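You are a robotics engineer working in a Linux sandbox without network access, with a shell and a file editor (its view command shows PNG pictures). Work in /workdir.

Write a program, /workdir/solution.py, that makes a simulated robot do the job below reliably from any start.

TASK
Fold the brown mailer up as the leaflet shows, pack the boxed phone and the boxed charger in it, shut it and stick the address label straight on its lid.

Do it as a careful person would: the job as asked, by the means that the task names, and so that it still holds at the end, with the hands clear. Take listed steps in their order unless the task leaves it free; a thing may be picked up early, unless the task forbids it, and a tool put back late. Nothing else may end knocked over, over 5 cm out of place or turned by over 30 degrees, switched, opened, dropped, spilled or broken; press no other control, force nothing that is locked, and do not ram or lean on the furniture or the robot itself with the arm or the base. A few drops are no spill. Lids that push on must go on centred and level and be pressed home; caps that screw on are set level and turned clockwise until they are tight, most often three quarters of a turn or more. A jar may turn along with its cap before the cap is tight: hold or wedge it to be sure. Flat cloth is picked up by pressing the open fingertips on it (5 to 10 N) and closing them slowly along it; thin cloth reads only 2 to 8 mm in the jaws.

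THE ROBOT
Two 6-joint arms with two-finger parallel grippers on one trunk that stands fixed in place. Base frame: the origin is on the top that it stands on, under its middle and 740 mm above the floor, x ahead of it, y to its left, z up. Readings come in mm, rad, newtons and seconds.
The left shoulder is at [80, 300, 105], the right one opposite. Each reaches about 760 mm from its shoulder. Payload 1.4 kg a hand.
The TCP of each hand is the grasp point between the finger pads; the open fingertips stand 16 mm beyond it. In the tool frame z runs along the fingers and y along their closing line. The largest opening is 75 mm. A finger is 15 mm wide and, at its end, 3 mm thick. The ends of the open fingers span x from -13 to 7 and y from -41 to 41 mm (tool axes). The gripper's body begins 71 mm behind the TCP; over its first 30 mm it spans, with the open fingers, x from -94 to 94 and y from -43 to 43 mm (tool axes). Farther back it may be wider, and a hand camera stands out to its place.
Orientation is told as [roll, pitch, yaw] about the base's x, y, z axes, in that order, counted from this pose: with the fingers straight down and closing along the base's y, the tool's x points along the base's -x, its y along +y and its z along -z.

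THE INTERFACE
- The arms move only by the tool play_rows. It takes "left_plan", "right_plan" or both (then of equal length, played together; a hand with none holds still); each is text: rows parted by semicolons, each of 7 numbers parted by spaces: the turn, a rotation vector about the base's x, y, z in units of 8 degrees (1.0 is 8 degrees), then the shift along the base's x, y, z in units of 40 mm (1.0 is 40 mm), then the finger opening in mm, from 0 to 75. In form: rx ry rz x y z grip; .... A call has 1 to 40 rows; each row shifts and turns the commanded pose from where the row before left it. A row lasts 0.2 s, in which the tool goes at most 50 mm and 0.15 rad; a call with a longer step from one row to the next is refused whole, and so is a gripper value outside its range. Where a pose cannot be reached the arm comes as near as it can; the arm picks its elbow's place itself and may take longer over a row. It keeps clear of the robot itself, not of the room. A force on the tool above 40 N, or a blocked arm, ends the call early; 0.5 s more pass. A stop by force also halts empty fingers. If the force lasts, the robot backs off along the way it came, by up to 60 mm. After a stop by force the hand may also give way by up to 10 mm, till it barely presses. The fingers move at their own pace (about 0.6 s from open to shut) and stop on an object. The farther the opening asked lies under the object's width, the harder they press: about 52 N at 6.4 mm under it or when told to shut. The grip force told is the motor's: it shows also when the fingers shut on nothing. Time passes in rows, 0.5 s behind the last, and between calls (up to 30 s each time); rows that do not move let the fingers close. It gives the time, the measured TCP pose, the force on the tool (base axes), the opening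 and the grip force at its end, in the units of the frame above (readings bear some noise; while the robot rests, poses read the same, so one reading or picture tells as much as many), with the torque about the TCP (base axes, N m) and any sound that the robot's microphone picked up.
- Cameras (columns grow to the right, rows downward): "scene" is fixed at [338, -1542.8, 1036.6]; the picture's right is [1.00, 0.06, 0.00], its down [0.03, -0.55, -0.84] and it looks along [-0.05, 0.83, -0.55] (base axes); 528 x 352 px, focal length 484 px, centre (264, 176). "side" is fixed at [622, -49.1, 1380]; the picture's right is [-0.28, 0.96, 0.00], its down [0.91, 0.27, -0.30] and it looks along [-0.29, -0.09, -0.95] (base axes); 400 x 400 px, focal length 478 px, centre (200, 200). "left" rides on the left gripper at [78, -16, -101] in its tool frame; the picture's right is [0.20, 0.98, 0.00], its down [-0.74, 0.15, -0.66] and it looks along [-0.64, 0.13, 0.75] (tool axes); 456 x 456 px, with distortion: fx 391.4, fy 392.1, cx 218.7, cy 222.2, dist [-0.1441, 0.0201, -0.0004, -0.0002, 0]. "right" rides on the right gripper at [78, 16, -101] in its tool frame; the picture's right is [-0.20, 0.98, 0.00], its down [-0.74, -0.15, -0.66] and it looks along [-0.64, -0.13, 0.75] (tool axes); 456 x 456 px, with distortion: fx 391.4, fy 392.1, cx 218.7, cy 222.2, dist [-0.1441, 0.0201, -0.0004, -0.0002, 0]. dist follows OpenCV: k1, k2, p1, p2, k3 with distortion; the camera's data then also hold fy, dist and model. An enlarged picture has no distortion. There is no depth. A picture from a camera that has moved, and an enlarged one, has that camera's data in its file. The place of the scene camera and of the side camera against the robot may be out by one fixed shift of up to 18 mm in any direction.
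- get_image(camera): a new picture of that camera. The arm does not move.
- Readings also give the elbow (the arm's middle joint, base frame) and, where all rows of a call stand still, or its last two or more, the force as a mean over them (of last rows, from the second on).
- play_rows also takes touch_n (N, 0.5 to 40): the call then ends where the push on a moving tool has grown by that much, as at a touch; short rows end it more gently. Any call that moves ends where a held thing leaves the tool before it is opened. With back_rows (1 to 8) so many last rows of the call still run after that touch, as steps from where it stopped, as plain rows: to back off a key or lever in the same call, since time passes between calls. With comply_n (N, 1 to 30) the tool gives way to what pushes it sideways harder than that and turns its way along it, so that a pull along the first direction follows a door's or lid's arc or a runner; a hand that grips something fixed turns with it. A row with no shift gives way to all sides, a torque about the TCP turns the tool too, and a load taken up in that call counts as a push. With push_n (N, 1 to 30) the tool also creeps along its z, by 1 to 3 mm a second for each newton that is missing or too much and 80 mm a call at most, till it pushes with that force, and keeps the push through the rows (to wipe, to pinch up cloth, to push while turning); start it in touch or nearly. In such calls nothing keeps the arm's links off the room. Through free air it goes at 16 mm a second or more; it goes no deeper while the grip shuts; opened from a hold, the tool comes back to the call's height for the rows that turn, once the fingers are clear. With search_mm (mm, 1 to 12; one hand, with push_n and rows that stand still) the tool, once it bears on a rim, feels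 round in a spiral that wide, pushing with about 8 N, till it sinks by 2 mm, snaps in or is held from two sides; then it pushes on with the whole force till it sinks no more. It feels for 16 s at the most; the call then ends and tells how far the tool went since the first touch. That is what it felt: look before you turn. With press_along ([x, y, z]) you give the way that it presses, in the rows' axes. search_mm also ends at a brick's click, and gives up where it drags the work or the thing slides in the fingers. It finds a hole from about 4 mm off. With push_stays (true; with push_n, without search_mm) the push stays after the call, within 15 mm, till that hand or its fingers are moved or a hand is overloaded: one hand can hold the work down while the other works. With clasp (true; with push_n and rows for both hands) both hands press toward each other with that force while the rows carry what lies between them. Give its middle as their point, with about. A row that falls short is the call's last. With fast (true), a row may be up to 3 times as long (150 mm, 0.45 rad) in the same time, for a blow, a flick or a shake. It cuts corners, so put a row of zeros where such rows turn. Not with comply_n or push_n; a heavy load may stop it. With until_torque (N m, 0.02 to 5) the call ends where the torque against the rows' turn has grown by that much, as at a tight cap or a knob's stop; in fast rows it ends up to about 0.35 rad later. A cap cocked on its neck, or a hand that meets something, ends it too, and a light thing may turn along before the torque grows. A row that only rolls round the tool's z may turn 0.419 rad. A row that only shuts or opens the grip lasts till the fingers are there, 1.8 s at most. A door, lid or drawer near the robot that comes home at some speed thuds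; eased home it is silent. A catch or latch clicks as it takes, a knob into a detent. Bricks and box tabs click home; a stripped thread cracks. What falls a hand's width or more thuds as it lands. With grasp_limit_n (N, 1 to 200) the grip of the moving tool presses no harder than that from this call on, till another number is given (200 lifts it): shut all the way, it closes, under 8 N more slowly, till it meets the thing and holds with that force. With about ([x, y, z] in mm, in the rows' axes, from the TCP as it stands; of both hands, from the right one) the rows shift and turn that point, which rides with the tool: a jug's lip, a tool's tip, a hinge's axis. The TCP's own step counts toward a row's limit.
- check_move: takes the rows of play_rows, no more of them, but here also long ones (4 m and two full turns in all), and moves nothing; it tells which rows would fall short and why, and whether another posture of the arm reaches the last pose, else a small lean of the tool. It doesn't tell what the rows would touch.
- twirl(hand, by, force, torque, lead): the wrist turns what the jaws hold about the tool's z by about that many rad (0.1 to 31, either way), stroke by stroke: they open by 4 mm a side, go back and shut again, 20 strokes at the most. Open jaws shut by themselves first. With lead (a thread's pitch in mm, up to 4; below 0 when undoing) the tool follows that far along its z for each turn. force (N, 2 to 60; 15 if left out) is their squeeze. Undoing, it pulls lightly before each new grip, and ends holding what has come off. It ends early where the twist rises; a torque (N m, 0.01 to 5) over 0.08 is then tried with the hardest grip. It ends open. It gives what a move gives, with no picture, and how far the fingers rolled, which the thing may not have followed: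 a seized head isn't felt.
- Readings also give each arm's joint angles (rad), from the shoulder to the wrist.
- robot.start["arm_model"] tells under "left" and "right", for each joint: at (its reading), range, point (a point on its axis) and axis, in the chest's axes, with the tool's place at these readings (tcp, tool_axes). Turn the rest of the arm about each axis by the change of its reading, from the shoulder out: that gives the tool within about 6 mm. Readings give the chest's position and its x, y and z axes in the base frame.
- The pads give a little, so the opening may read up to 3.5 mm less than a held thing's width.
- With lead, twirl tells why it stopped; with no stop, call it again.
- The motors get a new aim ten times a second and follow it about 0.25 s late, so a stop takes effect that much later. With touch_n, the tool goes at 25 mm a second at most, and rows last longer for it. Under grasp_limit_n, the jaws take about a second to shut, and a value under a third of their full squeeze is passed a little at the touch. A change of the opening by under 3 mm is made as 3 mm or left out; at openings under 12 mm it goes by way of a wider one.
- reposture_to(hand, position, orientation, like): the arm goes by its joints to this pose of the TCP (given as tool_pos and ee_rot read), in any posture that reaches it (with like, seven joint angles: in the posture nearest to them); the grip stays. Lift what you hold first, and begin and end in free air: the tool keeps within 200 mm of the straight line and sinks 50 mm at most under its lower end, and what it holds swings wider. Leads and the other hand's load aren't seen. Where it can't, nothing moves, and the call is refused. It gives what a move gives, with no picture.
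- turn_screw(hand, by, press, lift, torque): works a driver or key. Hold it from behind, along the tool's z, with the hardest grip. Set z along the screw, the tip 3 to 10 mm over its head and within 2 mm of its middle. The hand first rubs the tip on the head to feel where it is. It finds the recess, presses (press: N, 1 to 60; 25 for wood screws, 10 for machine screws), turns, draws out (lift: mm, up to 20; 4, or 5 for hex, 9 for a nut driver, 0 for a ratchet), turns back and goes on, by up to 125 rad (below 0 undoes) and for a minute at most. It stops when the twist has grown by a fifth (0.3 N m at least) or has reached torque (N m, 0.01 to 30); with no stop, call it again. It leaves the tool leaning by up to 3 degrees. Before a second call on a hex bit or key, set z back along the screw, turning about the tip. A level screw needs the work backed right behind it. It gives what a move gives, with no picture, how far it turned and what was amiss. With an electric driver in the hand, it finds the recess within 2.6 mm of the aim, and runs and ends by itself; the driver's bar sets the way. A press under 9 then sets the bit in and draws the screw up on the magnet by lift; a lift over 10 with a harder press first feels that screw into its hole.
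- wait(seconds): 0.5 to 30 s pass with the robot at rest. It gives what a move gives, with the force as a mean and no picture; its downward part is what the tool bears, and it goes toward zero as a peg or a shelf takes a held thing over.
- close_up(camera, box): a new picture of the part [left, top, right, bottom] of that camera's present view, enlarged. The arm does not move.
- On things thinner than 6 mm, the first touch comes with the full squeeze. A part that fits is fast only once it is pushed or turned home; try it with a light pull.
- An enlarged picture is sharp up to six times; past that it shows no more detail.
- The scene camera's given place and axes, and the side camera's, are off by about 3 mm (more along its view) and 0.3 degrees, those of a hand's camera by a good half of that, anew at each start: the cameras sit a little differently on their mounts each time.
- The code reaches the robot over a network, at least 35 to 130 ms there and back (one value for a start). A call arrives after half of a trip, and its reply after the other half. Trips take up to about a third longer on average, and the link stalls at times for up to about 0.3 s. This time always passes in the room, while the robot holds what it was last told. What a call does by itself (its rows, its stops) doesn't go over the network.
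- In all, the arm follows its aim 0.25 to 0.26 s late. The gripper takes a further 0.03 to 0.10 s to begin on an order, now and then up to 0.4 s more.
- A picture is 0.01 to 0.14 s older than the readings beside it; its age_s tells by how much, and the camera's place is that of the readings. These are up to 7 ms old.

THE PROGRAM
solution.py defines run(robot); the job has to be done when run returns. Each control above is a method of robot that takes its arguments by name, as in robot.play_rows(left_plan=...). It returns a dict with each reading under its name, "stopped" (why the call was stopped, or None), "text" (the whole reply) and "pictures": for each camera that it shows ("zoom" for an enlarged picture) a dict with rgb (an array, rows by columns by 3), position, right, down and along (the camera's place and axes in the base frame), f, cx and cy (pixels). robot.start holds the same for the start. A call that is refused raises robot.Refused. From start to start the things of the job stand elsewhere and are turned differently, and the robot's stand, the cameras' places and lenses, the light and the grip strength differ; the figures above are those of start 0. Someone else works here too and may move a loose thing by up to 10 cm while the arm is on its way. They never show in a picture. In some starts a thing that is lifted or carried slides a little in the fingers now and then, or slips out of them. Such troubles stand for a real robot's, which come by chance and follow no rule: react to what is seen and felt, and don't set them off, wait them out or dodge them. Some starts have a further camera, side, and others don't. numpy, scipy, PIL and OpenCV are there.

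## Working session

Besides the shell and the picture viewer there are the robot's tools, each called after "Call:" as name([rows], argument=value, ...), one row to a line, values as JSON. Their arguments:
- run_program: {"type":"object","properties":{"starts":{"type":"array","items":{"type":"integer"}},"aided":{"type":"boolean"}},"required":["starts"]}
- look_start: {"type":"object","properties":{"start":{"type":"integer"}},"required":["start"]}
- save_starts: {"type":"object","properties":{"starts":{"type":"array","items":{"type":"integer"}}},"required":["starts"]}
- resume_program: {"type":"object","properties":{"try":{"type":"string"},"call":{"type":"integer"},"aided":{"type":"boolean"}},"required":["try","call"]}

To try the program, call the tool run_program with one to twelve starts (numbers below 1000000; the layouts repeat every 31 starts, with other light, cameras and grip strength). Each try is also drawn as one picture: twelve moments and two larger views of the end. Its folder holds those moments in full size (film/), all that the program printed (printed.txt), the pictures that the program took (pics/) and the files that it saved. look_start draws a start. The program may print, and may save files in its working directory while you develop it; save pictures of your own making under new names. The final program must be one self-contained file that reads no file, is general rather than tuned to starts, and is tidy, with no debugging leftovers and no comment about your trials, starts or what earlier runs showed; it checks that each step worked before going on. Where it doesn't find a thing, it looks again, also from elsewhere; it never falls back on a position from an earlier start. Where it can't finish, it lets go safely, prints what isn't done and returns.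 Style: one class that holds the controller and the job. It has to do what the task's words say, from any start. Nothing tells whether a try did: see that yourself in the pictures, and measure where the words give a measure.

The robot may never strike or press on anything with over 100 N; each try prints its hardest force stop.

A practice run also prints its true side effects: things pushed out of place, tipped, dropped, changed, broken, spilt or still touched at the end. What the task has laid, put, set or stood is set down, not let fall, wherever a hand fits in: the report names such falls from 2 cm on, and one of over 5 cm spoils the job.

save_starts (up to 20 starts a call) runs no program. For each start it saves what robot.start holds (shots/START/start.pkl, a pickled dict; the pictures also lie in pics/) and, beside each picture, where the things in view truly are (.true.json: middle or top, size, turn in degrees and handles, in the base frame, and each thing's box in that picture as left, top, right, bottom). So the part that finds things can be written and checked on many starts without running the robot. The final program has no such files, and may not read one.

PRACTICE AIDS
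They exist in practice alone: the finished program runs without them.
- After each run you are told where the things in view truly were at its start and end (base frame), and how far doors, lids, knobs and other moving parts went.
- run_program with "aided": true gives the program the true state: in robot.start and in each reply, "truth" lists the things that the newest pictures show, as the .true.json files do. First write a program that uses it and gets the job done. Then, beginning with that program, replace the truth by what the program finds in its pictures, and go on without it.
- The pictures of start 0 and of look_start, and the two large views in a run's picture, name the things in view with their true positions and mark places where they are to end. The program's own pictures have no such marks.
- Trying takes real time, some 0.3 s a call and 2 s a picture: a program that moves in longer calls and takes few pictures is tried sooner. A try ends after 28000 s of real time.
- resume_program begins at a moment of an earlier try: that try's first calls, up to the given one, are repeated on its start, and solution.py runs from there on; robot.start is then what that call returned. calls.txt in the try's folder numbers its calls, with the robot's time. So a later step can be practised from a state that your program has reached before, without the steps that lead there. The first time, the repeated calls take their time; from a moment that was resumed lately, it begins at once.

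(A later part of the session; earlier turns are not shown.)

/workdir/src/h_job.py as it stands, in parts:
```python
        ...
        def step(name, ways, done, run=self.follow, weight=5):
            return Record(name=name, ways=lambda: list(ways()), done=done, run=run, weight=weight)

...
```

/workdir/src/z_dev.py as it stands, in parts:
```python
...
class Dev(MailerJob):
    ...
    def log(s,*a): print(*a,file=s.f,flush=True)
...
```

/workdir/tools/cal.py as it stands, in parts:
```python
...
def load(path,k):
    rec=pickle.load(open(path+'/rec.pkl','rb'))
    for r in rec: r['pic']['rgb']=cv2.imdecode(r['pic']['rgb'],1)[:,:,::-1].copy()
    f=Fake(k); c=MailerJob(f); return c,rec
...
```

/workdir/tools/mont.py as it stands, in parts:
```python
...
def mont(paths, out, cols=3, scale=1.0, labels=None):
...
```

Call:
run_program(starts=[0,1,3,4,6,7,8,9], aided=true)

```text
start 0: the program ran to its end; ended at 1268 s after 551 calls; force stops 0; side effects: none; picture: runs/078_start0/film.png
truly, at the start (base frame, mm): brown mailer middle [233.0, -131.0, 2.0], turned 70.0 degrees; boxed phone middle [309.0, -468.0, 9.0], turned 90.0 degrees; brown mailer inside top [229.0, -130.0, 3.0], turned 70.0 degrees; boxed charger middle [186.0, -474.0, 10.0], turned -100.0 degrees; address label middle [240.0, 216.0, 75.0], turned 83.0 degrees; brown mailer left front ear middle [278.0, -291.0, 2.0], turned to -0.0 degrees (shut 90.0, open 0.0); brown mailer front wall middle [325.0, -164.0, 2.0], turned to 0.0 degrees (shut 90.0, open 0.0); label feeder middle [202.0, 221.0, 38.0], turned 83.0 degrees; brown mailer left outer wall middle [185.0, -263.0, 2.0], turned to 0.0 degrees (shut 90.0, open 0.0); brown mailer left wall top middle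 [174.0, -296.0, 2.0], turned to 0.0 degrees (shut 90.0, open 0.0); brown mailer left inner wall middle [162.0, -328.0, 2.0], turned to 0.0 degrees (shut 90.0, open 0.0); brown mailer right inner wall middle [303.0, 66.0, 2.0], turned to 0.0 degrees (shut 90.0, open 0.0); brown mailer right front ear middle [369.0, -37.0, 2.0], turned to -0.0 degrees (shut 90.0, open 0.0); brown mailer right wall top middle [291.0, 34.0, 2.0], turned to 0.0 degrees (shut 90.0, open 0.0); brown mailer left back ear middle [96.0, -225.0, 2.0], turned to 0.0 degrees (shut 90.0, open 0.0); brown mailer right outer wall middle [280.0, 1.0, 2.0], turned to 0.0 degrees (shut 90.0, open 0.0)
truly, at the end (base frame, mm): brown mailer middle [292.0, 52.0, 2.0], turned 60.0 degrees; boxed phone middle [291.0, 47.0, 12.0], turned -119.0 degrees; brown mailer inside top [289.0, 54.0, 3.0], turned 60.0 degrees; boxed charger middle [293.0, 47.0, 31.0], turned 61.0 degrees; address label middle [240.0, 216.0, 75.0], turned 83.0 degrees; brown mailer right lid wing middle [331.0, 139.0, 108.0], turned to 95.3 degrees (shut 90.0, open 0.0); brown mailer right wall top middle [345.0, 143.0, 65.0], turned to 79.7 degrees (shut 90.0, open 0.0); brown mailer right outer wall middle [347.0, 146.0, 33.0], turned to 89.7 degrees (shut 90.0, open 0.0); brown mailer right back ear middle [314.0, 161.0, 32.0], turned to 89.6 degrees (shut 90.0, open 0.0); brown mailer right inner wall middle [343.0, 140.0, 35.0], turned to 99.5 degrees (shut 90.0, open 0.0); brown mailer right front ear middle [377.0, 124.0, 32.0], turned to 89.6 degrees (shut 90.0, open 0.0); brown mailer lid middle [265.0, 68.0, 119.0], turned to 31.8 degrees (shut 90.0, open 0.0); brown mailer tuck flap middle [319.0, 36.0, 168.0], turned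 to 70.8 degrees (shut 90.0, open 0.0); label feeder middle [202.0, 221.0, 38.0], turned 83.0 degrees; brown mailer back wall middle [235.0, 85.0, 33.0], turned to 90.5 degrees (shut 90.0, open 0.0); brown mailer front wall middle [350.0, 18.0, 33.0], turned to 90.0 degrees (shut 90.0, open 0.0)
truly, parts that move: brown mailer left front ear turns from 90 (shut) to 0 (open) degrees: -0 at the start, -77 to 163.7 on the way, 89.6 at the end; brown mailer front wall turns from 90 (shut) to 0 (open) degrees: 0 at the start, 0 to 160.8 on the way, 90 at the end; brown mailer left outer wall turns from 90 (shut) to 0 (open) degrees: 0 at the start, 0 to 90.4 on the way, 89.6 at the end; brown mailer left wall top turns from 90 (shut) to 0 (open) degrees: 0 at the start, 0 to 99.3 on the way, 80.8 at the end; brown mailer left inner wall turns from 90 (shut) to 0 (open) degrees: 0 at the start, 0 to 112.6 on the way, 98.5 at the end; brown mailer right inner wall turns from 90 (shut) to 0 (open) degrees: 0 at the start, 0 to 111.1 on the way, 99.5 at the end; brown mailer right front ear turns from 90 (shut) to 0 (open) degrees: -0 at the start, -77 to 156.2 on the way, 89.6 at the end; brown mailer right wall top turns from 90 (shut) to 0 (open) degrees: 0 at the start, 0 to 97.6 on the way, 79.7 at the end

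start 1: the program ran to its end; ended at 806 s after 332 calls; force stops 0; side effects: none; picture: runs/078_start1/film.png
truly, at the start (base frame, mm): brown mailer middle [293.0, -226.0, 2.0], turned 91.0 degrees; boxed phone middle [299.0, -630.0, 9.0], turned 112.0 degrees; brown mailer inside top [289.0, -226.0, 3.0], turned 91.0 degrees; boxed charger middle [157.0, -593.0, 10.0], turned 177.0 degrees; address label middle [287.0, 117.0, 75.0], turned 102.0 degrees; brown mailer left front ear middle [392.0, -358.0, 2.0], turned to -0.0 degrees (shut 90.0, open 0.0); brown mailer front wall middle [390.0, -224.0, 2.0], turned to 0.0 degrees (shut 90.0, open 0.0); brown mailer left outer wall middle [296.0, -366.0, 2.0], turned to -0.0 degrees (shut 90.0, open 0.0); brown mailer left wall top middle [297.0, -401.0, 2.0], turned to 0.0 degrees (shut 90.0, open 0.0); brown mailer left inner wall middle [297.0, -435.0, 2.0], turned to 0.0 degrees (shut 90.0, open 0.0); brown mailer right front ear middle [386.0, -89.0, 2.0], turned to 0.0 degrees (shut 90.0, open 0.0); brown mailer left back ear middle [199.0, -363.0, 2.0], turned to 0.0 degrees (shut 90.0, open 0.0); brown mailer back wall middle [194.0, -228.0, 2.0], turned to 0.0 degrees (shut 90.0, open 0.0); label feeder middle [250.0, 109.0, 38.0], turned 102.0 degrees; brown mailer right outer wall middle [289.0, -86.0, 2.0], turned to 0.0 degrees (shut 90.0, open 0.0); brown mailer right wall top middle [288.0, -51.0, 2.0], turned to 0.0 degrees (shut 90.0, open 0.0)
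truly, at the end (base frame, mm): brown mailer middle [337.0, -112.0, 2.0], turned -121.0 degrees; boxed phone middle [299.0, -630.0, 9.0], turned 112.0 degrees; brown mailer inside top [340.0, -114.0, 3.0], turned -121.0 degrees; boxed charger middle [157.0, -593.0, 10.0], turned 177.0 degrees; address label middle [287.0, 117.0, 75.0], turned 102.0 degrees; brown mailer right wall top middle [283.0, -202.0, 65.0], turned to 80.4 degrees (shut 90.0, open 0.0); brown mailer right front ear middle [252.0, -184.0, 32.0], turned to 89.6 degrees (shut 90.0, open 0.0); brown mailer front wall middle [280.0, -78.0, 33.0], turned to 90.5 degrees (shut 90.0, open 0.0); brown mailer right inner wall middle [285.0, -199.0, 35.0], turned to 98.9 degrees (shut 90.0, open 0.0); brown mailer right outer wall middle [281.0, -205.0, 33.0], turned to 89.6 degrees (shut 90.0, open 0.0); brown mailer left wall top middle [391.0, -22.0, 65.0], turned to 81.1 degrees (shut 90.0, open 0.0); brown mailer right back ear middle [314.0, -221.0, 32.0], turned to 89.6 degrees (shut 90.0, open 0.0); brown mailer left lid wing middle [486.0, -61.0, 122.0], turned to 0.1 degrees (shut 90.0, open 0.0); brown mailer left inner wall middle [389.0, -26.0, 35.0], turned to 98.1 degrees (shut 90.0, open 0.0); brown mailer left outer wall middle [393.0, -19.0, 33.0], turned to 89.6 degrees (shut 90.0, open 0.0); brown mailer left front ear middle [360.0, -4.0, 32.0], turned to 89.6 degrees (shut 90.0, open 0.0)
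truly, parts that move: brown mailer left front ear turns from 90 (shut) to 0 (open) degrees: -0 at the start, -77.2 to 154.7 on the way, 89.6 at the end; brown mailer front wall turns from 90 (shut) to 0 (open) degrees: 0 at the start, 0 to 160.8 on the way, 90.5 at the end; brown mailer left outer wall turns from 90 (shut) to 0 (open) degrees: -0 at the start, -0 to 90.4 on the way, 89.6 at the end; brown mailer left wall top turns from 90 (shut) to 0 (open) degrees: 0 at the start, -0.1 to 97.8 on the way, 81.1 at the end; brown mailer left inner wall turns from 90 (shut) to 0 (open) degrees: 0 at the start, -0.1 to 110.2 on the way, 98.1 at the end; brown mailer right front ear turns from 90 (shut) to 0 (open) degrees: 0 at the start, -77.2 to 163.3 on the way, 89.6 at the end; brown mailer left back ear turns from 90 (shut) to 0 (open) degrees: 0 at the start, -73.4 to 145 on the way, 89.6 at the end; brown mailer back wall turns from 90 (shut) to 0 (open) degrees: 0 at the start, -0.1 to 159.6 on the way, 89.6 at the end

start 3: the program ran to its end; ended at 1142 s after 484 calls; force stops 4, the hardest at 42 N; side effects: none; picture: runs/078_start3/film.png
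truly, at the start (base frame, mm): brown mailer middle [270.0, -182.0, 2.0], turned 117.0 degrees; boxed phone middle [313.0, -671.0, 9.0], turned 99.0 degrees; brown mailer inside top [266.0, -184.0, 3.0], turned 117.0 degrees; boxed charger middle [131.0, -635.0, 10.0], turned -149.0 degrees; address label middle [192.0, 113.0, 75.0], turned 70.0 degrees; brown mailer left front ear middle [417.0, -258.0, 2.0], turned to -0.0 degrees (shut 90.0, open 0.0); brown mailer left wall top middle [349.0, -338.0, 2.0], turned to 0.0 degrees (shut 90.0, open 0.0); brown mailer left outer wall middle [333.0, -307.0, 2.0], turned to 0.0 degrees (shut 90.0, open 0.0); brown mailer left inner wall middle [365.0, -369.0, 2.0], turned to 0.0 degrees (shut 90.0, open 0.0); brown mailer left back ear middle [245.0, -346.0, 2.0], turned to 0.0 degrees (shut 90.0, open 0.0); brown mailer front wall middle [357.0, -138.0, 2.0], turned to 0.0 degrees (shut 90.0, open 0.0); brown mailer back wall middle [182.0, -226.0, 2.0], turned to -0.0 degrees (shut 90.0, open 0.0); brown mailer left lid wing middle [150.0, -378.0, 2.0], turned to 0.0 degrees (shut 90.0, open 0.0); label feeder middle [156.0, 126.0, 38.0], turned 70.0 degrees; brown mailer right front ear middle [295.0, -18.0, 2.0], turned to -0.0 degrees (shut 90.0, open 0.0); brown mailer lid middle [97.0, -270.0, 2.0], turned to 0.0 degrees (shut 90.0, open 0.0)
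truly, at the end (base frame, mm): brown mailer middle [304.0, -72.0, 2.0], turned 115.0 degrees; boxed phone middle [309.0, -72.0, 12.0], turned -65.0 degrees; brown mailer inside top [300.0, -74.0, 3.0], turned 115.0 degrees; boxed charger middle [307.0, -66.0, 31.0], turned 115.0 degrees; address label middle [192.0, 113.0, 75.0], turned 70.0 degrees; brown mailer right front ear middle [292.0, 38.0, 32.0], turned to 89.6 degrees (shut 90.0, open 0.0); brown mailer right wall top middle [259.0, 23.0, 65.0], turned to 81.0 degrees (shut 90.0, open 0.0); brown mailer right lid wing middle [247.0, 6.0, 116.0], turned to 95.8 degrees (shut 90.0, open 0.0); label feeder middle [156.0, 126.0, 38.0], turned 70.0 degrees; brown mailer right outer wall middle [258.0, 26.0, 33.0], turned to 89.6 degrees (shut 90.0, open 0.0); brown mailer right inner wall middle [261.0, 20.0, 35.0], turned to 98.2 degrees (shut 90.0, open 0.0); brown mailer right back ear middle [226.0, 7.0, 32.0], turned to 89.6 degrees (shut 90.0, open 0.0); brown mailer tuck flap middle [316.0, -67.0, 183.0], turned to 65.9 degrees (shut 90.0, open 0.0); brown mailer front wall middle [364.0, -44.0, 33.0], turned to 90.3 degrees (shut 90.0, open 0.0); brown mailer lid middle [267.0, -90.0, 124.0], turned to 24.3 degrees (shut 90.0, open 0.0); brown mailer back wall middle [243.0, -100.0, 33.0], turned to 89.6 degrees (shut 90.0, open 0.0)
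truly, parts that move: brown mailer left front ear turns from 90 (shut) to 0 (open) degrees: -0 at the start, -20.8 to 148.3 on the way, 89.6 at the end; brown mailer left wall top turns from 90 (shut) to 0 (open) degrees: 0 at the start, -0.2 to 98.9 on the way, 81.2 at the end; brown mailer left outer wall turns from 90 (shut) to 0 (open) degrees: 0 at the start, 0 to 90.4 on the way, 89.6 at the end; brown mailer left inner wall turns from 90 (shut) to 0 (open) degrees: 0 at the start, -0.2 to 111 on the way, 98.1 at the end; brown mailer left back ear turns from 90 (shut) to 0 (open) degrees: 0 at the start, -73.7 to 146.1 on the way, 89.6 at the end; brown mailer front wall turns from 90 (shut) to 0 (open) degrees: 0 at the start, 0 to 143.4 on the way, 90.3 at the end; brown mailer back wall turns from 90 (shut) to 0 (open) degrees: -0 at the start, -0.6 to 159.7 on the way, 89.6 at the end; brown mailer left lid wing turns from 90 (shut) to 0 (open) degrees: 0 at the start, 0 to 165.6 on the way, 94.9 at the end

start 4: the program ran to its end; ended at 1211 s after 473 calls; force stops 0; side effects: none; picture: runs/078_start4/film.png
truly, at the start (base frame, mm): brown mailer middle [263.0, 59.0, 2.0], turned 93.0 degrees; boxed phone middle [286.0, -313.0, 9.0], turned -107.0 degrees; brown mailer inside top [259.0, 59.0, 3.0], turned 93.0 degrees; boxed charger middle [154.0, -248.0, 10.0], turned 93.0 degrees; address label middle [242.0, 392.0, 75.0], turned 80.0 degrees; brown mailer right front ear middle [353.0, 198.0, 2.0], turned to -0.0 degrees (shut 90.0, open 0.0); brown mailer right inner wall middle [253.0, 268.0, 2.0], turned to 0.0 degrees (shut 90.0, open 0.0); brown mailer right wall top middle [255.0, 234.0, 2.0], turned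 to 0.0 degrees (shut 90.0, open 0.0); brown mailer right outer wall middle [256.0, 199.0, 2.0], turned to 0.0 degrees (shut 90.0, open 0.0); brown mailer left inner wall middle [272.0, -150.0, 2.0], turned to 0.0 degrees (shut 90.0, open 0.0); label feeder middle [205.0, 399.0, 38.0], turned 80.0 degrees; brown mailer left wall top middle [270.0, -116.0, 2.0], turned to 0.0 degrees (shut 90.0, open 0.0); brown mailer left front ear middle [365.0, -71.0, 2.0], turned to -0.0 degrees (shut 90.0, open 0.0); brown mailer front wall middle [360.0, 63.0, 2.0], turned to 0.0 degrees (shut 90.0, open 0.0); brown mailer left outer wall middle [269.0, -81.0, 2.0], turned to 0.0 degrees (shut 90.0, open 0.0); brown mailer right back ear middle [160.0, 190.0, 2.0], turned to 0.0 degrees (shut 90.0, open 0.0)
truly, at the end (base frame, mm): brown mailer middle [307.0, -12.0, 2.0], turned 125.0 degrees; boxed phone middle [307.0, -7.0, 12.0], turned 125.0 degrees; brown mailer inside top [304.0, -14.0, 3.0], turned 125.0 degrees; boxed charger middle [154.0, -248.0, 10.0], turned 93.0 degrees; folded orange t-shirt middle [190.0, -636.0, 29.0], turned 91.0 degrees; folded orange t-shirt middle [173.0, -641.0, 9.0], turned 89.0 degrees; label feeder middle [205.0, 399.0, 38.0], turned 80.0 degrees; blue cloth middle [-56.0, 459.0, 20.0], its own corners [[-74.0, 571.0, 1.0], [-44.0, 467.0, 1.0], [-3.0, 394.0, 7.0], [-119.0, 479.0, 2.0]], 21% lying open; brown mailer left lid wing middle [317.0, -120.0, 134.0], turned to 97.6 degrees (shut 90.0, open 0.0)
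truly, parts that move: brown mailer right front ear turns from 90 (shut) to 0 (open) degrees: -0 at the start, -72.5 to 165.4 on the way, 89.6 at the end; brown mailer right inner wall turns from 90 (shut) to 0 (open) degrees: 0 at the start, 0 to 110.9 on the way, 96.2 at the end; brown mailer right wall top turns from 90 (shut) to 0 (open) degrees: 0 at the start, 0 to 99.1 on the way, 83.1 at the end; brown mailer right outer wall turns from 90 (shut) to 0 (open) degrees: 0 at the start, 0 to 90.4 on the way, 89.6 at the end; brown mailer left inner wall turns from 90 (shut) to 0 (open) degrees: 0 at the start, 0 to 110.7 on the way, 99 at the end; brown mailer left wall top turns from 90 (shut) to 0 (open) degrees: 0 at the start, 0 to 98 on the way, 80.3 at the end; brown mailer left front ear turns from 90 (shut) to 0 (open) degrees: -0 at the start, -72.5 to 155.4 on the way, 89.6 at the end; brown mailer front wall turns from 90 (shut) to 0 (open) degrees: 0 at the start, 0 to 159.3 on the way, 90.4 at the end

start 6: the program ran to its end; ended at 1196 s after 519 calls; force stops 0; side effects: none; picture: runs/078_start6/film.png
truly, at the start (base frame, mm): brown mailer middle [233.0, 133.0, 2.0], turned 103.0 degrees; boxed phone middle [258.0, -230.0, 9.0], turned -36.0 degrees; brown mailer inside top [229.0, 132.0, 3.0], turned 103.0 degrees; boxed charger middle [147.0, -195.0, 10.0], turned -91.0 degrees; address label middle [250.0, 514.0, 75.0], turned 77.0 degrees; brown mailer right front ear middle [296.0, 286.0, 2.0], turned to -0.0 degrees (shut 90.0, open 0.0); brown mailer front wall middle [328.0, 155.0, 2.0], turned to 0.0 degrees (shut 90.0, open 0.0); brown mailer right outer wall middle [201.0, 269.0, 2.0], turned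 to 0.0 degrees (shut 90.0, open 0.0); brown mailer right wall top middle [193.0, 303.0, 2.0], turned to 0.0 degrees (shut 90.0, open 0.0); brown mailer right inner wall middle [185.0, 336.0, 2.0], turned to 0.0 degrees (shut 90.0, open 0.0); brown mailer left inner wall middle [280.0, -71.0, 2.0], turned to 0.0 degrees (shut 90.0, open 0.0); brown mailer left front ear middle [357.0, 23.0, 2.0], turned to -0.0 degrees (shut 90.0, open 0.0); label feeder middle [213.0, 522.0, 38.0], turned 77.0 degrees; brown mailer left wall top middle [272.0, -38.0, 2.0], turned to 0.0 degrees (shut 90.0, open 0.0); brown mailer right back ear middle [108.0, 242.0, 2.0], turned to 0.0 degrees (shut 90.0, open 0.0); brown mailer back wall middle [137.0, 110.0, 2.0], turned to -0.0 degrees (shut 90.0, open 0.0)
truly, at the end (base frame, mm): brown mailer middle [303.0, -50.0, 2.0], turned 120.0 degrees; boxed phone middle [310.0, -50.0, 12.0], turned 122.0 degrees; brown mailer inside top [299.0, -52.0, 3.0], turned 120.0 degrees; boxed charger middle [304.0, -44.0, 31.0], turned -60.0 degrees; address label middle [291.0, -28.0, 64.0], turned -59.0 degrees; brown mailer left wall top middle [355.0, -141.0, 65.0], turned to 80.6 degrees (shut 90.0, open 0.0); brown mailer left back ear middle [324.0, -159.0, 31.0], turned to 89.6 degrees (shut 90.0, open 0.0); brown mailer left outer wall middle [357.0, -144.0, 33.0], turned to 89.6 degrees (shut 90.0, open 0.0); brown mailer left inner wall middle [353.0, -138.0, 35.0], turned to 98.7 degrees (shut 90.0, open 0.0); brown mailer left lid wing middle [350.0, -132.0, 39.0], turned to 95.8 degrees (shut 90.0, open 0.0); folded orange t-shirt middle [140.0, -586.0, 29.0], turned 91.0 degrees; brown mailer left front ear middle [387.0, -123.0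, 32.0], turned to 89.6 degrees (shut 90.0, open 0.0); brown mailer right wall top middle [250.0, 41.0, 65.0], turned to 81.8 degrees (shut 90.0, open 0.0); folded orange t-shirt middle [123.0, -591.0, 9.0], turned 89.0 degrees; brown mailer right front ear middle [282.0, 59.0, 32.0], turned to 89.6 degrees (shut 90.0, open 0.0); brown mailer right outer wall middle [248.0, 44.0, 33.0], turned to 89.6 degrees (shut 90.0, open 0.0)
truly, parts that move: brown mailer right front ear turns from 90 (shut) to 0 (open) degrees: -0 at the start, -78.4 to 167.7 on the way, 89.6 at the end; brown mailer front wall turns from 90 (shut) to 0 (open) degrees: 0 at the start, 0 to 161.3 on the way, 89.4 at the end; brown mailer right outer wall turns from 90 (shut) to 0 (open) degrees: 0 at the start, 0 to 90.4 on the way, 89.6 at the end; brown mailer right wall top turns from 90 (shut) to 0 (open) degrees: 0 at the start, -0.1 to 99.1 on the way, 81.8 at the end; brown mailer right inner wall turns from 90 (shut) to 0 (open) degrees: 0 at the start, -0.1 to 110.4 on the way, 97.5 at the end; brown mailer left inner wall turns from 90 (shut) to 0 (open) degrees: 0 at the start, 0 to 112 on the way, 98.7 at the end; brown mailer left front ear turns from 90 (shut) to 0 (open) degrees: -0 at the start, -78.4 to 161.7 on the way, 89.6 at the end; brown mailer left wall top turns from 90 (shut) to 0 (open) degrees: 0 at the start, 0 to 98.3 on the way, 80.6 at the end

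start 7: the program ran to its end; ended at 1181 s after 510 calls; force stops 0; side effects: none; picture: runs/078_start7/film.png
truly, at the start (base frame, mm): brown mailer middle [248.0, -196.0, 2.0], turned 55.0 degrees; boxed phone middle [311.0, -659.0, 9.0], turned -6.0 degrees; brown mailer inside top [245.0, -194.0, 3.0], turned 55.0 degrees; boxed charger middle [163.0, -582.0, 10.0], turned -59.0 degrees; address label middle [286.0, 155.0, 75.0], turned 90.0 degrees; brown mailer front wall middle [329.0, -252.0, 2.0], turned to 0.0 degrees (shut 90.0, open 0.0); brown mailer right front ear middle [404.0, -140.0, 2.0], turned to -0.0 degrees (shut 90.0, open 0.0); brown mailer left front ear middle [251.0, -362.0, 2.0], turned to -0.0 degrees (shut 90.0, open 0.0); label feeder middle [248.0, 155.0, 38.0], turned 90.0 degrees; brown mailer right outer wall middle [328.0, -81.0, 2.0], turned to 0.0 degrees (shut 90.0, open 0.0); brown mailer left outer wall middle [169.0, -311.0, 2.0], turned to 0.0 degrees (shut 90.0, open 0.0); brown mailer right wall top middle [348.0, -52.0, 2.0], turned to 0.0 degrees (shut 90.0, open 0.0); brown mailer left wall top middle [149.0, -340.0, 2.0], turned to 0.0 degrees (shut 90.0, open 0.0); brown mailer right inner wall middle [367.0, -24.0, 2.0], turned to 0.0 degrees (shut 90.0, open 0.0); brown mailer left inner wall middle [129.0, -368.0, 2.0], turned to 0.0 degrees (shut 90.0, open 0.0); brown mailer back wall middle [167.0, -140.0, 2.0], turned to -0.0 degrees (shut 90.0, open 0.0)
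truly, at the end (base frame, mm): brown mailer middle [340.0, -54.0, 2.0], turned 58.0 degrees; boxed phone middle [341.0, -62.0, 12.0], turned 59.0 degrees; brown mailer inside top [337.0, -52.0, 3.0], turned 58.0 degrees; boxed charger middle [340.0, -63.0, 31.0], turned 58.0 degrees; address label middle [349.0, -41.0, 64.0], turned 58.0 degrees; label feeder middle [248.0, 155.0, 38.0], turned 90.0 degrees; brown mailer right wall top middle [396.0, 35.0, 65.0], turned to 81.0 degrees (shut 90.0, open 0.0); brown mailer right back ear middle [365.0, 54.0, 31.0], turned to 89.6 degrees (shut 90.0, open 0.0); brown mailer right outer wall middle [397.0, 38.0, 33.0], turned to 89.6 degrees (shut 90.0, open 0.0); brown mailer right inner wall middle [394.0, 32.0, 35.0], turned to 98.2 degrees (shut 90.0, open 0.0); brown mailer right lid wing middle [390.0, 26.0, 39.0], turned to 95.4 degrees (shut 90.0, open 0.0); brown mailer left wall top middle [284.0, -143.0, 65.0], turned to 80.8 degrees (shut 90.0, open 0.0); brown mailer right front ear middle [427.0, 16.0, 32.0], turned to 89.6 degrees (shut 90.0, open 0.0); brown mailer left front ear middle [316.0, -163.0, 32.0], turned to 89.6 degrees (shut 90.0, open 0.0); brown mailer left lid wing middle [291.0, -134.0, 39.0], turned to 98.0 degrees (shut 90.0, open 0.0); brown mailer left inner wall middle [286.0, -140.0, 35.0], turned to 98.5 degrees (shut 90.0, open 0.0)
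truly, parts that move: brown mailer front wall turns from 90 (shut) to 0 (open) degrees: 0 at the start, 0 to 161.2 on the way, 89.4 at the end; brown mailer right front ear turns from 90 (shut) to 0 (open) degrees: -0 at the start, -78 to 167.3 on the way, 89.6 at the end; brown mailer left front ear turns from 90 (shut) to 0 (open) degrees: -0 at the start, -78 to 164.6 on the way, 89.6 at the end; brown mailer right outer wall turns from 90 (shut) to 0 (open) degrees: 0 at the start, -0.1 to 90.4 on the way, 89.6 at the end; brown mailer left outer wall turns from 90 (shut) to 0 (open) degrees: 0 at the start, 0 to 90.6 on the way, 89.6 at the end; brown mailer right wall top turns from 90 (shut) to 0 (open) degrees: 0 at the start, 0 to 99.2 on the way, 81 at the end; brown mailer left wall top turns from 90 (shut) to 0 (open) degrees: 0 at the start, 0 to 91.7 on the way, 80.8 at the end; brown mailer right inner wall turns from 90 (shut) to 0 (open) degrees: 0 at the start, 0 to 113.8 on the way, 98.2 at the end

start 8: the program ran to its end; ended at 1423 s after 572 calls; force stops 3, the hardest at 48 N; side effects: none; picture: runs/078_start8/film.png
truly, at the start (base frame, mm): brown mailer middle [239.0, -241.0, 2.0], turned 65.0 degrees; boxed phone middle [276.0, -662.0, 9.0], turned -92.0 degrees; brown mailer inside top [236.0, -239.0, 3.0], turned 65.0 degrees; boxed charger middle [153.0, -600.0, 10.0], turned 90.0 degrees; address label middle [181.0, 91.0, 75.0], turned 54.0 degrees; brown mailer front wall middle [328.0, -282.0, 2.0], turned to 0.0 degrees (shut 90.0, open 0.0); brown mailer right front ear middle [384.0, -160.0, 2.0], turned to -0.0 degrees (shut 90.0, open 0.0); brown mailer left front ear middle [270.0, -404.0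, 2.0], turned to -0.0 degrees (shut 90.0, open 0.0); brown mailer right outer wall middle [299.0, -114.0, 2.0], turned to 0.0 degrees (shut 90.0, open 0.0); brown mailer left outer wall middle [180.0, -368.0, 2.0], turned to 0.0 degrees (shut 90.0, open 0.0); brown mailer right wall top middle [313.0, -82.0, 2.0], turned to 0.0 degrees (shut 90.0, open 0.0); brown mailer left wall top middle [166.0, -399.0, 2.0], turned to 0.0 degrees (shut 90.0, open 0.0); brown mailer right inner wall middle [328.0, -51.0, 2.0], turned to 0.0 degrees (shut 90.0, open 0.0); brown mailer back wall middle [150.0, -199.0, 2.0], turned to -0.0 degrees (shut 90.0, open 0.0); brown mailer left inner wall middle [151.0, -430.0, 2.0], turned to 0.0 degrees (shut 90.0, open 0.0); brown mailer right back ear middle [209.0, -78.0, 2.0], turned to 0.0 degrees (shut 90.0, open 0.0)
truly, at the end (base frame, mm): brown mailer middle [327.0, -73.0, 2.0], turned 40.0 degrees; boxed phone middle [321.0, -84.0, 12.0], turned 41.0 degrees; brown mailer inside top [324.0, -70.0, 3.0], turned 40.0 degrees; boxed charger middle [325.0, -80.0, 31.0], turned -140.0 degrees; address label middle [181.0, 91.0, 75.0], turned 54.0 degrees; brown mailer right lid wing middle [373.0, 19.0, 130.0], turned to 96.8 degrees (shut 90.0, open 0.0); label feeder middle [150.0, 113.0, 38.0], turned 54.0 degrees; brown mailer right back ear middle [384.0, 23.0, 32.0], turned to 89.6 degrees (shut 90.0, open 0.0); brown mailer lid middle [286.0, -24.0, 129.0], turned to 1.8 degrees (shut 90.0, open 0.0); brown mailer right wall top middle [407.0, -5.0, 65.0], turned to 80.4 degrees (shut 90.0, open 0.0); brown mailer right outer wall middle [410.0, -3.0, 33.0], turned to 89.6 degrees (shut 90.0, open 0.0); brown mailer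 right inner wall middle [404.0, -8.0, 35.0], turned to 98.8 degrees (shut 90.0, open 0.0); brown mailer back wall middle [284.0, -22.0, 33.0], turned to 90.4 degrees (shut 90.0, open 0.0); brown mailer tuck flap middle [304.0, -45.0, 207.0], turned to 60.7 degrees (shut 90.0, open 0.0); brown mailer right front ear middle [431.0, -33.0, 32.0], turned to 89.6 degrees (shut 90.0, open 0.0); brown mailer left lid wing middle [230.0, -101.0, 130.0], turned to 100.4 degrees (shut 90.0, open 0.0)
truly, parts that move: brown mailer front wall turns from 90 (shut) to 0 (open) degrees: 0 at the start, 0 to 161.6 on the way, 90.5 at the end; brown mailer right front ear turns from 90 (shut) to 0 (open) degrees: -0 at the start, -78.9 to 161.7 on the way, 89.6 at the end; brown mailer left front ear turns from 90 (shut) to 0 (open) degrees: -0 at the start, -78.9 to 170.8 on the way, 97 at the end; brown mailer right outer wall turns from 90 (shut) to 0 (open) degrees: 0 at the start, -0.4 to 90.6 on the way, 89.6 at the end; brown mailer left outer wall turns from 90 (shut) to 0 (open) degrees: 0 at the start, 0 to 90.4 on the way, 53.6 at the end; brown mailer right wall top turns from 90 (shut) to 0 (open) degrees: 0 at the start, 0 to 97.9 on the way, 80.4 at the end; brown mailer left wall top turns from 90 (shut) to 0 (open) degrees: 0 at the start, -0.2 to 99.2 on the way, 41 at the end; brown mailer right inner wall turns from 90 (shut) to 0 (open) degrees: 0 at the start, 0 to 110.5 on the way, 98.8 at the end

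start 9: the program ran to its end; ended at 1278 s after 533 calls; force stops 1, the hardest at 40 N; side effects: none; picture: runs/078_start9/film.png
truly, at the start (base frame, mm): brown mailer middle [271.0, -229.0, 2.0], turned 73.0 degrees; boxed phone middle [318.0, -631.0, 9.0], turned -31.0 degrees; brown mailer inside top [267.0, -228.0, 3.0], turned 73.0 degrees; boxed charger middle [161.0, -581.0, 10.0], turned 18.0 degrees; address label middle [182.0, 96.0, 75.0], turned 111.0 degrees; brown mailer front wall middle [364.0, -259.0, 2.0], turned to 0.0 degrees (shut 90.0, open 0.0); brown mailer left front ear middle [323.0, -387.0, 2.0], turned to -0.0 degrees (shut 90.0, open 0.0); brown mailer right front ear middle [404.0, -130.0, 2.0], turned to -0.0 degrees (shut 90.0, open 0.0); brown mailer left outer wall middle [229.0, -363.0, 2.0], turned to 0.0 degrees (shut 90.0, open 0.0); brown mailer left wall top middle [218.0, -396.0, 2.0], turned to 0.0 degrees (shut 90.0, open 0.0); brown mailer right outer wall middle [313.0, -96.0, 2.0], turned to 0.0 degrees (shut 90.0, open 0.0); brown mailer left inner wall middle [208.0, -429.0, 2.0], turned to 0.0 degrees (shut 90.0, open 0.0); brown mailer back wall middle [177.0, -200.0, 2.0], turned to -0.0 degrees (shut 90.0, open 0.0); brown mailer right wall top middle [324.0, -63.0, 2.0], turned to 0.0 degrees (shut 90.0, open 0.0); brown mailer left back ear middle [138.0, -329.0, 2.0], turned to 0.0 degrees (shut 90.0, open 0.0); brown mailer right inner wall middle [334.0, -30.0, 2.0], turned to 0.0 degrees (shut 90.0, open 0.0)
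truly, at the end (base frame, mm): brown mailer middle [284.0, -45.0, 2.0], turned 59.0 degrees; boxed phone middle [285.0, -55.0, 12.0], turned 58.0 degrees; brown mailer inside top [281.0, -43.0, 3.0], turned 59.0 degrees; boxed charger middle [287.0, -54.0, 31.0], turned -122.0 degrees; address label middle [182.0, 96.0, 75.0], turned 111.0 degrees; brown mailer right lid wing middle [322.0, 42.0, 111.0], turned to 96.8 degrees (shut 90.0, open 0.0); brown mailer right wall top middle [339.0, 45.0, 65.0], turned to 80.3 degrees (shut 90.0, open 0.0); brown mailer right back ear middle [308.0, 64.0, 32.0], turned to 89.6 degrees (shut 90.0, open 0.0); brown mailer right outer wall middle [341.0, 48.0, 33.0], turned to 89.6 degrees (shut 90.0, open 0.0); brown mailer right inner wall middle [337.0, 42.0, 35.0], turned to 98.9 degrees (shut 90.0, open 0.0); brown mailer right front ear middle [370.0, 26.0, 31.0], turned to 89.6 degrees (shut 90.0, open 0.0); brown mailer lid middle [255.0, -27.0, 121.0], turned to 29.6 degrees (shut 90.0, open 0.0); brown mailer tuck flap middle [306.0, -59.0, 172.0], turned to 70.0 degrees (shut 90.0, open 0.0); label feeder middle [146.0, 82.0, 38.0], turned 111.0 degrees; brown mailer back wall middle [227.0, -10.0, 33.0], turned to 90.3 degrees (shut 90.0, open 0.0); brown mailer left lid wing middle [224.0, -119.0, 111.0], turned to 97.0 degrees (shut 90.0, open 0.0)
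truly, parts that move: brown mailer front wall turns from 90 (shut) to 0 (open) degrees: 0 at the start, 0 to 159.8 on the way, 90.5 at the end; brown mailer left front ear turns from 90 (shut) to 0 (open) degrees: -0 at the start, -74.2 to 158 on the way, 89.6 at the end; brown mailer right front ear turns from 90 (shut) to 0 (open) degrees: -0 at the start, -74.2 to 167.4 on the way, 89.6 at the end; brown mailer left outer wall turns from 90 (shut) to 0 (open) degrees: 0 at the start, 0 to 90.4 on the way, 89.6 at the end; brown mailer left wall top turns from 90 (shut) to 0 (open) degrees: 0 at the start, 0 to 99.1 on the way, 80.6 at the end; brown mailer right outer wall turns from 90 (shut) to 0 (open) degrees: 0 at the start, -0.3 to 90.4 on the way, 89.6 at the end; brown mailer left inner wall turns from 90 (shut) to 0 (open) degrees: 0 at the start, 0 to 111.1 on the way, 98.6 at the end; brown mailer back wall turns from 90 (shut) to 0 (open) degrees: -0 at the start, -0 to 159.7 on the way, 90.3 at the end
```

```bash
cd /workdir; cat > tools/sum.py <<'E'
# sum.py RUN [-v]: one line per run; steps that needed no retry are abbreviated
import sys,glob,re
for d in sorted(glob.glob('/workdir/runs/'+sys.argv[1]+'*')):
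    L=open(d+'/log.txt').read(); parts=re.split(r'^== ',L,flags=re.M); out=[]
    for p in parts[1:]:
        h=p.split('\n')[0].split(); n=len(re.findall(r's do [lr]',p)); c=len(re.findall(r's carry',p))
        name=''.join(w[:2] for w in h[1:-2] if w not in('the','a','an','in','on','wall'))
        cost=max([float(x) for x in re.findall(r'cost ([\d.]+)',p)]+[0])
        out.append(f"{h[0]}{name}"+'c'*c+(f'x{n}' if n!=1 else '')+(f'${cost:.0f}' if cost>9 else '')+'!'*len(re.findall(r'>>.*(?:stopped|out of reach|blocked|thud)',p)))
    print(d.split('_')[-1],' '.join(o for o in out if not re.fullmatch(r'\d+(rafr|raba|crba|crfr|foea|rosi|fofl|fowi|paph|pach|stla|prlado)c?',o)),'|',*[l[:110] for l in L.split('\n') if l.startswith(('EXC','end','NOT'))])
E
python3 tools/sum.py 078; cut -c1-20 /tmp/sall.txt | wc -l; grep '!!' /tmp/sall.txt | sed 's/^\([0-9]*\) .*!!/\1 !!/'
```

```text
start0 4crfr! 7rosi! 10rosicx3 16shlix3 | EXC RuntimeError('it failed three times') exp:1698>work:1580>carry_out:1696>carry_out:1561>require:312 end #551 1268s real 1840 cpu 85
start1 5foeacc 7rosi! 10rosi! 12fowic! | EXC RuntimeError('the left arm was stopped on its way') exp:1698>work:1580>carry_out:1696>carry_out:1573>follo end #332 806s real 1144 cpu 47
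start3 2rabac! 3crbax2! 4crfr! 5foeacc 7rosi! 16shlix3 | EXC RuntimeError('it failed three times') exp:1698>work:1580>carry_out:1696>carry_out:1561>require:312 end #484 1142s real 1627 cpu 81
start4 1rafrcc 7rosi! 10rosic!! 12fowix2 15pachx0!!! | EXC RuntimeError('it failed three times') exp:1698>work:1580>carry_out:1696>carry_out:1561>require:312 end #473 1211s real 1622 cpu 76
start6 1rafrcc 7rosi! 10rosic! 16shlix2 | end #519 1196s real 1739 cpu 76
start7 7rosi!! 16shlix3 | end #510 1180s real 1719 cpu 75
start8 3crbax2! 4crfrx2! 7rosi! 10rosic! 11foflcc 12fowicc 13fowix2 14paphcc 16shlicx3! | EXC RuntimeError('it failed three times') exp:1698>work:1580>carry_out:1696>carry_out:1561>require:312 end #572 1423s real 1908 cpu 110
start9 1rafrcc 5foeacc 7rosi! 10rosix2!! 16shlix3 | EXC RuntimeError('it failed three times') exp:1698>work:1580>carry_out:1696>carry_out:1561>require:312 end #533 1278s real 1767 cpu 88
31
2 !!foldwing the arms find no way to do it
3 !!foldwing the arms find no way to do it
8 !!foldwing the arms find no way to do it
14 !!foldwing the arms find no way to do it
15 !!foldwing the arms find no way to do it
18 !!foldwing the arms find no way to do it
25 !!foldwing the arms find no way to do it
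```

```bash
cd /workdir && cat > stp.sh <<'E'
#!/bin/bash
# stp.sh RUN_start step... : the log of these steps
d=$1; shift; for k in "$@"; do awk -v k="$k" '/^== /{p=($2==k)} p' /workdir/runs/$d/log.txt | cut -c1-${W:-150} | sed 's/\. / /g; s/\.\]/]/g; s/  */ /g; s/\[ /[/g' | grep -v "^EXC\|^end"; done
E
chmod +x stp.sh; ./stp.sh 078_start0 4 7 10 16; ./stp.sh 078_start3 2 3 4 16; ./stp.sh 078_start7 16
```

```text
== 4 crease the front wall #122 276s
#122 276s do r cost 0.5/0.0 hold [-22 -40 7] z [0.1 0.2 -1 ]
 >> #136 314s left hand out of reach: row 7 (row 7: the arm can't take that pose from this posture; short by 11.0 mm and 0.017 rad)
 T#141 325s [340 -153 -97] err [-1 -5 -1] front=96 fe+=-44(+6) fe-=-44(+6)
== 7 roll a side wall in #185 449s
#185 449s do r cost 0.6/0.0 hold [30 -40 7] z [0 0 -1]
 >> #204 498s stopped in row 3 (right hand): the held thing left the tool
 >> #215 516s heard: click, click
 T#225 530s [325 -124 -157] err [2 3 1] front=91(-8) back=90(-8) fe+=90 o+=90 r+=80 i+=100
== 10 roll a side wall in #271 639s
#271 639s carry r[67 25 36] to [310 -244 153]
 T#280 661s [308 -242 153] err [1 -3 0] 
#280 661s do l cost 0.5/0.0 hold [30 25 7] z [0 0 -1]
 T#328 751s [307 -240 154] fe-=89(+8) o-=52(+38) r-=54(+27) i-=62(+36)
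#328 751s do l cost 0.5/0.0 hold [10 55 7] z [-0.2 -0.1 -1 ]
 T#371 818s [307 -240 154] o-=52(+38) r-=54(+27) i-=63(+36)
#371 818s do l cost 0.5/0.0 hold [30 25 7] z [0 0 -1]
 >> #396 861s heard: click, click
 T#406 878s [306 -237 155] err [1 -3 -1] o-=90 r-=81 i-=99
== 16 shut the lid #527 1176s
#527 1176s do r cost 4.6/1.2 hold [-70 0 36] z [0.6 0 -0.8]
 T#535 1207s [314 39 -30] err [9 -5 0] lid=22(+17) flap=67
#535 1207s do r cost 4.3/1.2 hold [-70 0 36] z [0.6 0 -0.8]
 T#543 1238s [305 45 -31] err [9 -6 1] lid=25(+14)
#543 1238s do r cost 4.3/1.2 hold [-70 -0 36] z [0.6 -0 -0.8]
 T#551 1268s [292 52 -30] err [13 -7 -1] lid=32(+7) flap=71
== 2 raise the back wall #80 161s
#80 161s carry r[86 -55 36] to [315 -158 -112]
 >> #85 185s stopped in row 21 (right hand): the force on the tool passed its limit at 42 N
 T#91 191s [307 -188 -112] err [-2 -4 3] 
#91 191s do l cost 1.2/0.8 hold [33 0 7] z [-0.2 -0 -1 ]
 T#104 233s [307 -187 -112] back=54(+8) lid=3
== 3 crease the back wall #105 234s
#105 234s do l cost 0.4/0.0 hold [33 0 7] z [-0.2 -0 -1 ]
 >> #109 243s stopped in row 4 (right hand): the force on the tool passed its limit at 40 N
 T#124 276s [291 -237 -117] err [16 50 5] back=52(+40) lid=1(-29) be+=0(-38) be-=0(-38)
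#124 276s do l cost 0.4/0.0 hold [33 -0 7] z [-0.2 0 -1 ]
 T#145 321s [290 -237 -117] back=90 lid=-30 be+=-41 be-=-41
== 4 crease the front wall #146 322s
#146 322s do r cost 2.9/0.0 hold [-22 25 7] z [0 0.6 -0.8]
 #150 333s hold skid [4 9 -5] l[-18 34 2] lag[-4 -9 5] F[-0 -5 17] w0 box[3 7 0] back=88
 >> #154 343s stopped in row 2 (left hand): the force on the tool passed its limit at 40 N
 T#163 369s [301 -236 -118] err [-11 -1 1] front=83(+9) back=86 fe+=-8(-30) fe-=-8(-30)
== 16 shut the lid #457 1056s
#457 1056s do l cost 4.6/1.2 hold [-70 -0 36] z [0.6 -0 -0.8]
 T#467 1088s [313 -68 24] err [9 7 -1] lid=22(+18)
#467 1088s do l cost 4.5/1.2 hold [-70 -0 36] z [0.6 -0 -0.8]
 T#475 1114s [309 -70 25] err [4 2 -1] lid=23(+16)
#475 1114s do l cost 4.4/1.2 hold [-70 -0 36] z [0.6 -0 -0.8]
 T#484 1142s [304 -72 25] err [5 2 0] lid=24(+15)
== 16 shut the lid #437 1011s
#437 1011s do r cost 4.9/1.2 hold [-70 0 36] z [0.6 -0 -0.8]
 T#445 1039s [351 -62 -32] lid=17(+22) flap=67
#445 1039s do r cost 4.6/1.2 hold [-70 0 36] z [0.6 0 -0.8]
 T#454 1062s [343 -57 -32] err [8 -5 0] lid=35 flap=71
#454 1062s do r cost 4.6/1.2 hold [-70 0 36] z [0.6 0 -0.8]
 T#474 1102s [340 -54 -32] err [3 -3 0] lid=91 flap=88
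```

```bash
cd /workdir && ./stp.sh 078_start1 12; tail -2 runs/078_start1/log.txt;  ./stp.sh 078_start4 10 12 15; ./stp.sh 078_start8 3 4 13 16; ./stp.sh 078_start9 10; grep -h "survey\|edge" runs/078_*/log.txt | cut -c1-130
```

```text
== 12 fold a wing #321 781s
#321 781s carry r[66 55 36] to [338 -115 148]
 T#329 800s [337 -112 149] 
#329 800s do r cost 0.8/0.0 hold [-20 0 7] z [-0.3 -0.1 -0.9]
 >> #330 803s left hand out of reach: row 11 (row 11: the arm would meet the other arm; short by 9.0 mm and 0.087 rad) | the right forearm leant on 
EXC RuntimeError('the left arm was stopped on its way') exp:1698>work:1580>carry_out:1696>carry_out:1573>follow:1691>follow:1190>set_hold:1669>set_hold:1177>travel:668
end #332 806s real 1144 cpu 47
== 10 roll a side wall in #275 701s
#275 701s carry r[66 25 36] to [247 3 -131]
 T#285 722s [246 2 -132] 
#285 722s do r cost 0.8/0.0 hold [30 -55 7] z [0 0 -1]
 >> #304 772s stopped in row 4 (right hand): the held thing left the tool
 >> #307 775s stopped in row 2 (right hand): the held thing left the tool
 >> #321 796s heard: click, click
 T#330 811s [243 -2 -133] err [3 4 1] fe+=90(+9) o+=90 r+=83 i+=96
== 12 fold a wing #358 893s
#358 893s do r cost 1.4/0.0 hold [-20 0 7] z [-0.2 0.1 -1 ]
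 >> #371 934s the left forearm leant on something, up to 4 N
 T#378 957s [319 79 174] err [0 -23 23] lid=-8(-26) flap=48(+24) w+=16(+76)
#378 957s do r cost 1.1/0.0 hold [-20 -20 7] z [-0.2 0.1 -1 ]
 T#397 1012s [321 79 175] w+=96
== 15 pack the charger #443 1136s
 at charger [0 0 -0] label [0 0 0]
 >> #449 1153s left hand out of reach: row 6 (row 6: the arm would meet the robot's body; short by 6.0 mm and 0.0 rad)
 T#454 1163s [307 -12 35] 
 at charger [0 0 -0] label [0 0 0]
 >> #457 1174s left hand out of reach: row 5 (row 5: the arm would meet the robot's body; short by 4.0 mm and 0.0 rad)
 T#463 1187s [307 -12 35] 
 at charger [0 0 -0] label [0 0 0]
 >> #468 1200s left hand out of reach: row 5 (row 5: the arm would meet the robot's body; short by 5.0 mm and 0.0 rad)
 T#473 1211s [307 -12 35] 
== 3 crease the back wall #102 243s
#102 243s do l cost 0.4/0.0 hold [33 0 7] z [-0.2 0 -1 ]
 >> #107 253s stopped in row 4 (right hand): the force on the tool passed its limit at 40 N
 T#125 289s [310 -256 -104] err [10 22 2] back=76(+16) lid=-21(-7) flap=-36(+37) be+=-1(-37) be-=-1(-37)
#125 289s do l cost 0.4/0.0 hold [33 0 7] z [-0.2 -0 -1 ]
 T#145 333s [310 -256 -104] back=88 lid=-25 be+=-35 be-=-35
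== 4 crease the front wall #146 334s
#146 334s do r cost 3.3/0.0 hold [-22 -25 7] z [0.1 0.6 -0.8]
 >> #153 354s stopped in row 2 (left hand): the force on the tool passed its limit at 40 N
 T#162 381s [318 -251 -106] err [-8 -5 2] front=77(+15) back=84 fe+=-5(-33) fe-=-5(-33)
#162 381s do r cost 4.1/0.0 hold [-30 -5 7] z [0.1 0.6 -0.8]
 #167 392s hold skid [2 7 -6] l[-28 2 1] lag[-2 -7 6] F[-1 -6 16] w0 box[3 7 1]
 T#183 432s [322 -245 -104] err [-4 -6 -2] front=96 fe+=-45(+7) fe-=-45(+7)
== 13 fold a wing #435 1051s
#435 1051s do l cost 4.7/1.0 hold [-20 0 7] z [-0.3 0.1 -0.9]
 >> #451 1088s the right forearm leant on something, up to 5 N
 T#456 1097s [320 54 -164] err [5 -4 -11] back=91 lid=-12(-16) flap=47(+20) w-=26(+66)
#456 1097s do l cost 4.8/1.0 hold [0 0 7] z [-0.3 0.1 -0.9]
 T#476 1141s [321 54 -164] w-=100(-8)
== 16 shut the lid #541 1312s
#541 1312s carry r[66 -55 36] to [326 -71 -51]
 T#551 1334s [326 -73 -50] 
#551 1334s do r cost 4.6/1.2 hold [-70 -0 36] z [0.6 -0 -0.8]
 >> #553 1347s stopped in row 25 (right hand): the force on the tool passed its limit at 48 N
 T#558 1360s [326 -73 -50] lid=-3(-12) flap=61(-13) fe-=95(-5) r-=43(+11) i-=74(-10)
#558 1360s do r cost 4.3/1.2 hold [-70 -0 36] z [0.6 -0 -0.8]
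 T#565 1391s [327 -73 -50] lid=2(+37) o-=54
#565 1391s do r cost 4.3/1.2 hold [-70 -0 36] z [0.6 -0 -0.8]
 T#572 1423s [327 -73 -50] lid=2(+37)
== 10 roll a side wall in #306 729s
#306 729s do r cost 6.5/0.0 hold [10 -55 7] z [-0.2 0 -1 ]
 >> #328 781s stopped in row 1 (right hand): the held thing left the tool
 >> #333 786s stopped in row 2 (left hand): the force on the tool passed its limit at 40 N
 T#342 822s [308 -56 -152] err [-1 4 0] o+=50(-49) r+=51(-50) i+=65(-65)
#342 822s do r cost 0.7/0.0 hold [30 -40 7] z [0 0 -1]
 >> #370 865s heard: click, click
 T#381 882s [306 -59 -152] err [2 3 0] fe+=90(+10) o+=90 r+=80 i+=99
  T#47 76s survey [ 233. -131.  -20.] 
  edge 414 wall 544 phone [-2.   2.3  0.2] charger [-0.1 -0.4  0.7] label [ 0.1  1.8 -0.7]
  T#47 83s survey [ 293. -226.    1.] 
  edge 418 wall 436 phone [0.2 1.2 0. ] charger [3.2 1.  1.9] label [0.3 1.6 1.4]
  T#52 79s survey [ 270. -182.   27.] 
  edge 414 wall 435 phone [-2.1  0.9  0.6] charger [ 0.9 -0.6  0.7] label [-0.4  1.1 -0.8]
  T#46 78s survey [263.  59.   3.] 
  edge 415 wall 735 phone [ 1.7  0.4 -0.1] charger [ 0.5 -0.3  0.4]
  T#45 70s survey [233. 133.  13.] 
  edge 367 wall 783 phone [ 1.3 -1.5  0.1] charger [4.7 0.6 0.2] label [ 2.1 -0.6  1.9]
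  T#48 75s survey [ 248. -196.  -35.] 
  edge 415 wall 437 phone [-0.5  1.4  0.6] charger [2.7 0.1 1.4] label [-0.5  0.9  0.6]
  T#49 86s survey [ 239. -241.  -25.] 
  edge 415 wall 438 phone [-2.3  1.1  0.4] charger [0.4 1.6 0.7] label [0.1 1.6 0.5]
  T#48 87s survey [ 271. -229.  -17.] 
  edge 417 wall 436 phone [-1.7  0.  -0.9] charger [ 0.8  2.3 -0.2] label [-0.7  1.7  0.5]
```

```bash
cd /workdir && ./stp.sh 078_start8 10 11 12 14 15 | grep -v "^ at"; grep -h "#33[0-2]" runs/078_start1/log.txt | cut -c1-300; python3 - <<'E'
import pickle,cv2,sys
sys.path.insert(0,'tools'); from mont import mont
ims=[];L=[]
for run,ns in (('078_start1',(328,329)),('078_start4',(357,377,378)),('078_start8',(557,558)),('078_start0',(327,328))):
    R=pickle.load(open(f'runs/{run}/rec.pkl','rb'))
    for n in ns:
        r=min(R,key=lambda r:abs(r['n']-n)); i=cv2.imdecode(r['pic']['rgb'],1); ims.append(cv2.resize(i,None,fx=330/i.shape[0],fy=330/i.shape[0],interpolation=cv2.INTER_AREA)); L.append(f"{run[-6:]} {r['n']}")
mont(ims,'view/a.png',4,1.0,L)
E
```

```text
== 10 roll a side wall in #304 739s
#304 739s carry r[67 25 36] to [311 -250 156]
 T#313 768s [312 -248 156] 
#313 768s do l cost 0.5/0.0 hold [30 40 7] z [0 0 -1]
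 >> #336 819s stopped in row 4 (left hand): the held thing left the tool
 T#363 864s [310 -248 156] fe-=90(+13) o-=90 r-=70(+12) i-=109(-10)
== 11 fold the flap #364 865s
#364 865s carry r[66 -25 36] to [325 -308 176]
 T#373 891s [325 -307 176] o-=52(+38) r-=53(+16) i-=64(+45)
#373 891s carry r[66 25 36] to [250 -368 -144]
 T#383 907s [251 -369 -145] 
#383 907s do l cost 0.1/0.0 hold [30 55 7] z [0 0 -1]
 T#394 950s [251 -369 -145] flap=70
== 12 fold a wing #395 951s
#395 951s carry r[66 25 36] to [326 -219 -175]
 T#406 975s [325 -219 -175] 
#406 975s carry r[66 55 36] to [326 51 -175]
 T#415 1003s [324 50 -175] 
#415 1003s do r cost 0.8/0.0 hold [-20 0 7] z [-0.3 -0.1 -0.9]
 T#434 1049s [325 50 -175] flap=66 w+=97(-5)
== 14 pack the phone #477 1142s
#477 1142s carry r[66 55 36] to [336 -96 16]
 T#488 1184s [339 -101 17] 
#488 1184s carry r[66 -55 36] to [324 -101 -33]
 T#499 1220s [327 -101 -32] 
#505 1230s do r cost 0.4/0.2
 T#514 1254s [327 -101 -32] 
== 15 pack the charger #515 1255s
#515 1255s carry r[66 -55 36] to [327 -101 -42]
 T#525 1281s [326 -101 -41] 
#531 1291s do r cost 0.0/0.0
 T#540 1310s [326 -101 -41] 
   >> #330 803s left hand out of reach: row 11 (row 11: the arm would meet the other arm; short by 9.0 mm and 0.087 rad) | the right forearm leant on something, up to 6 N
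end #332 806s real 1144 cpu 47
```

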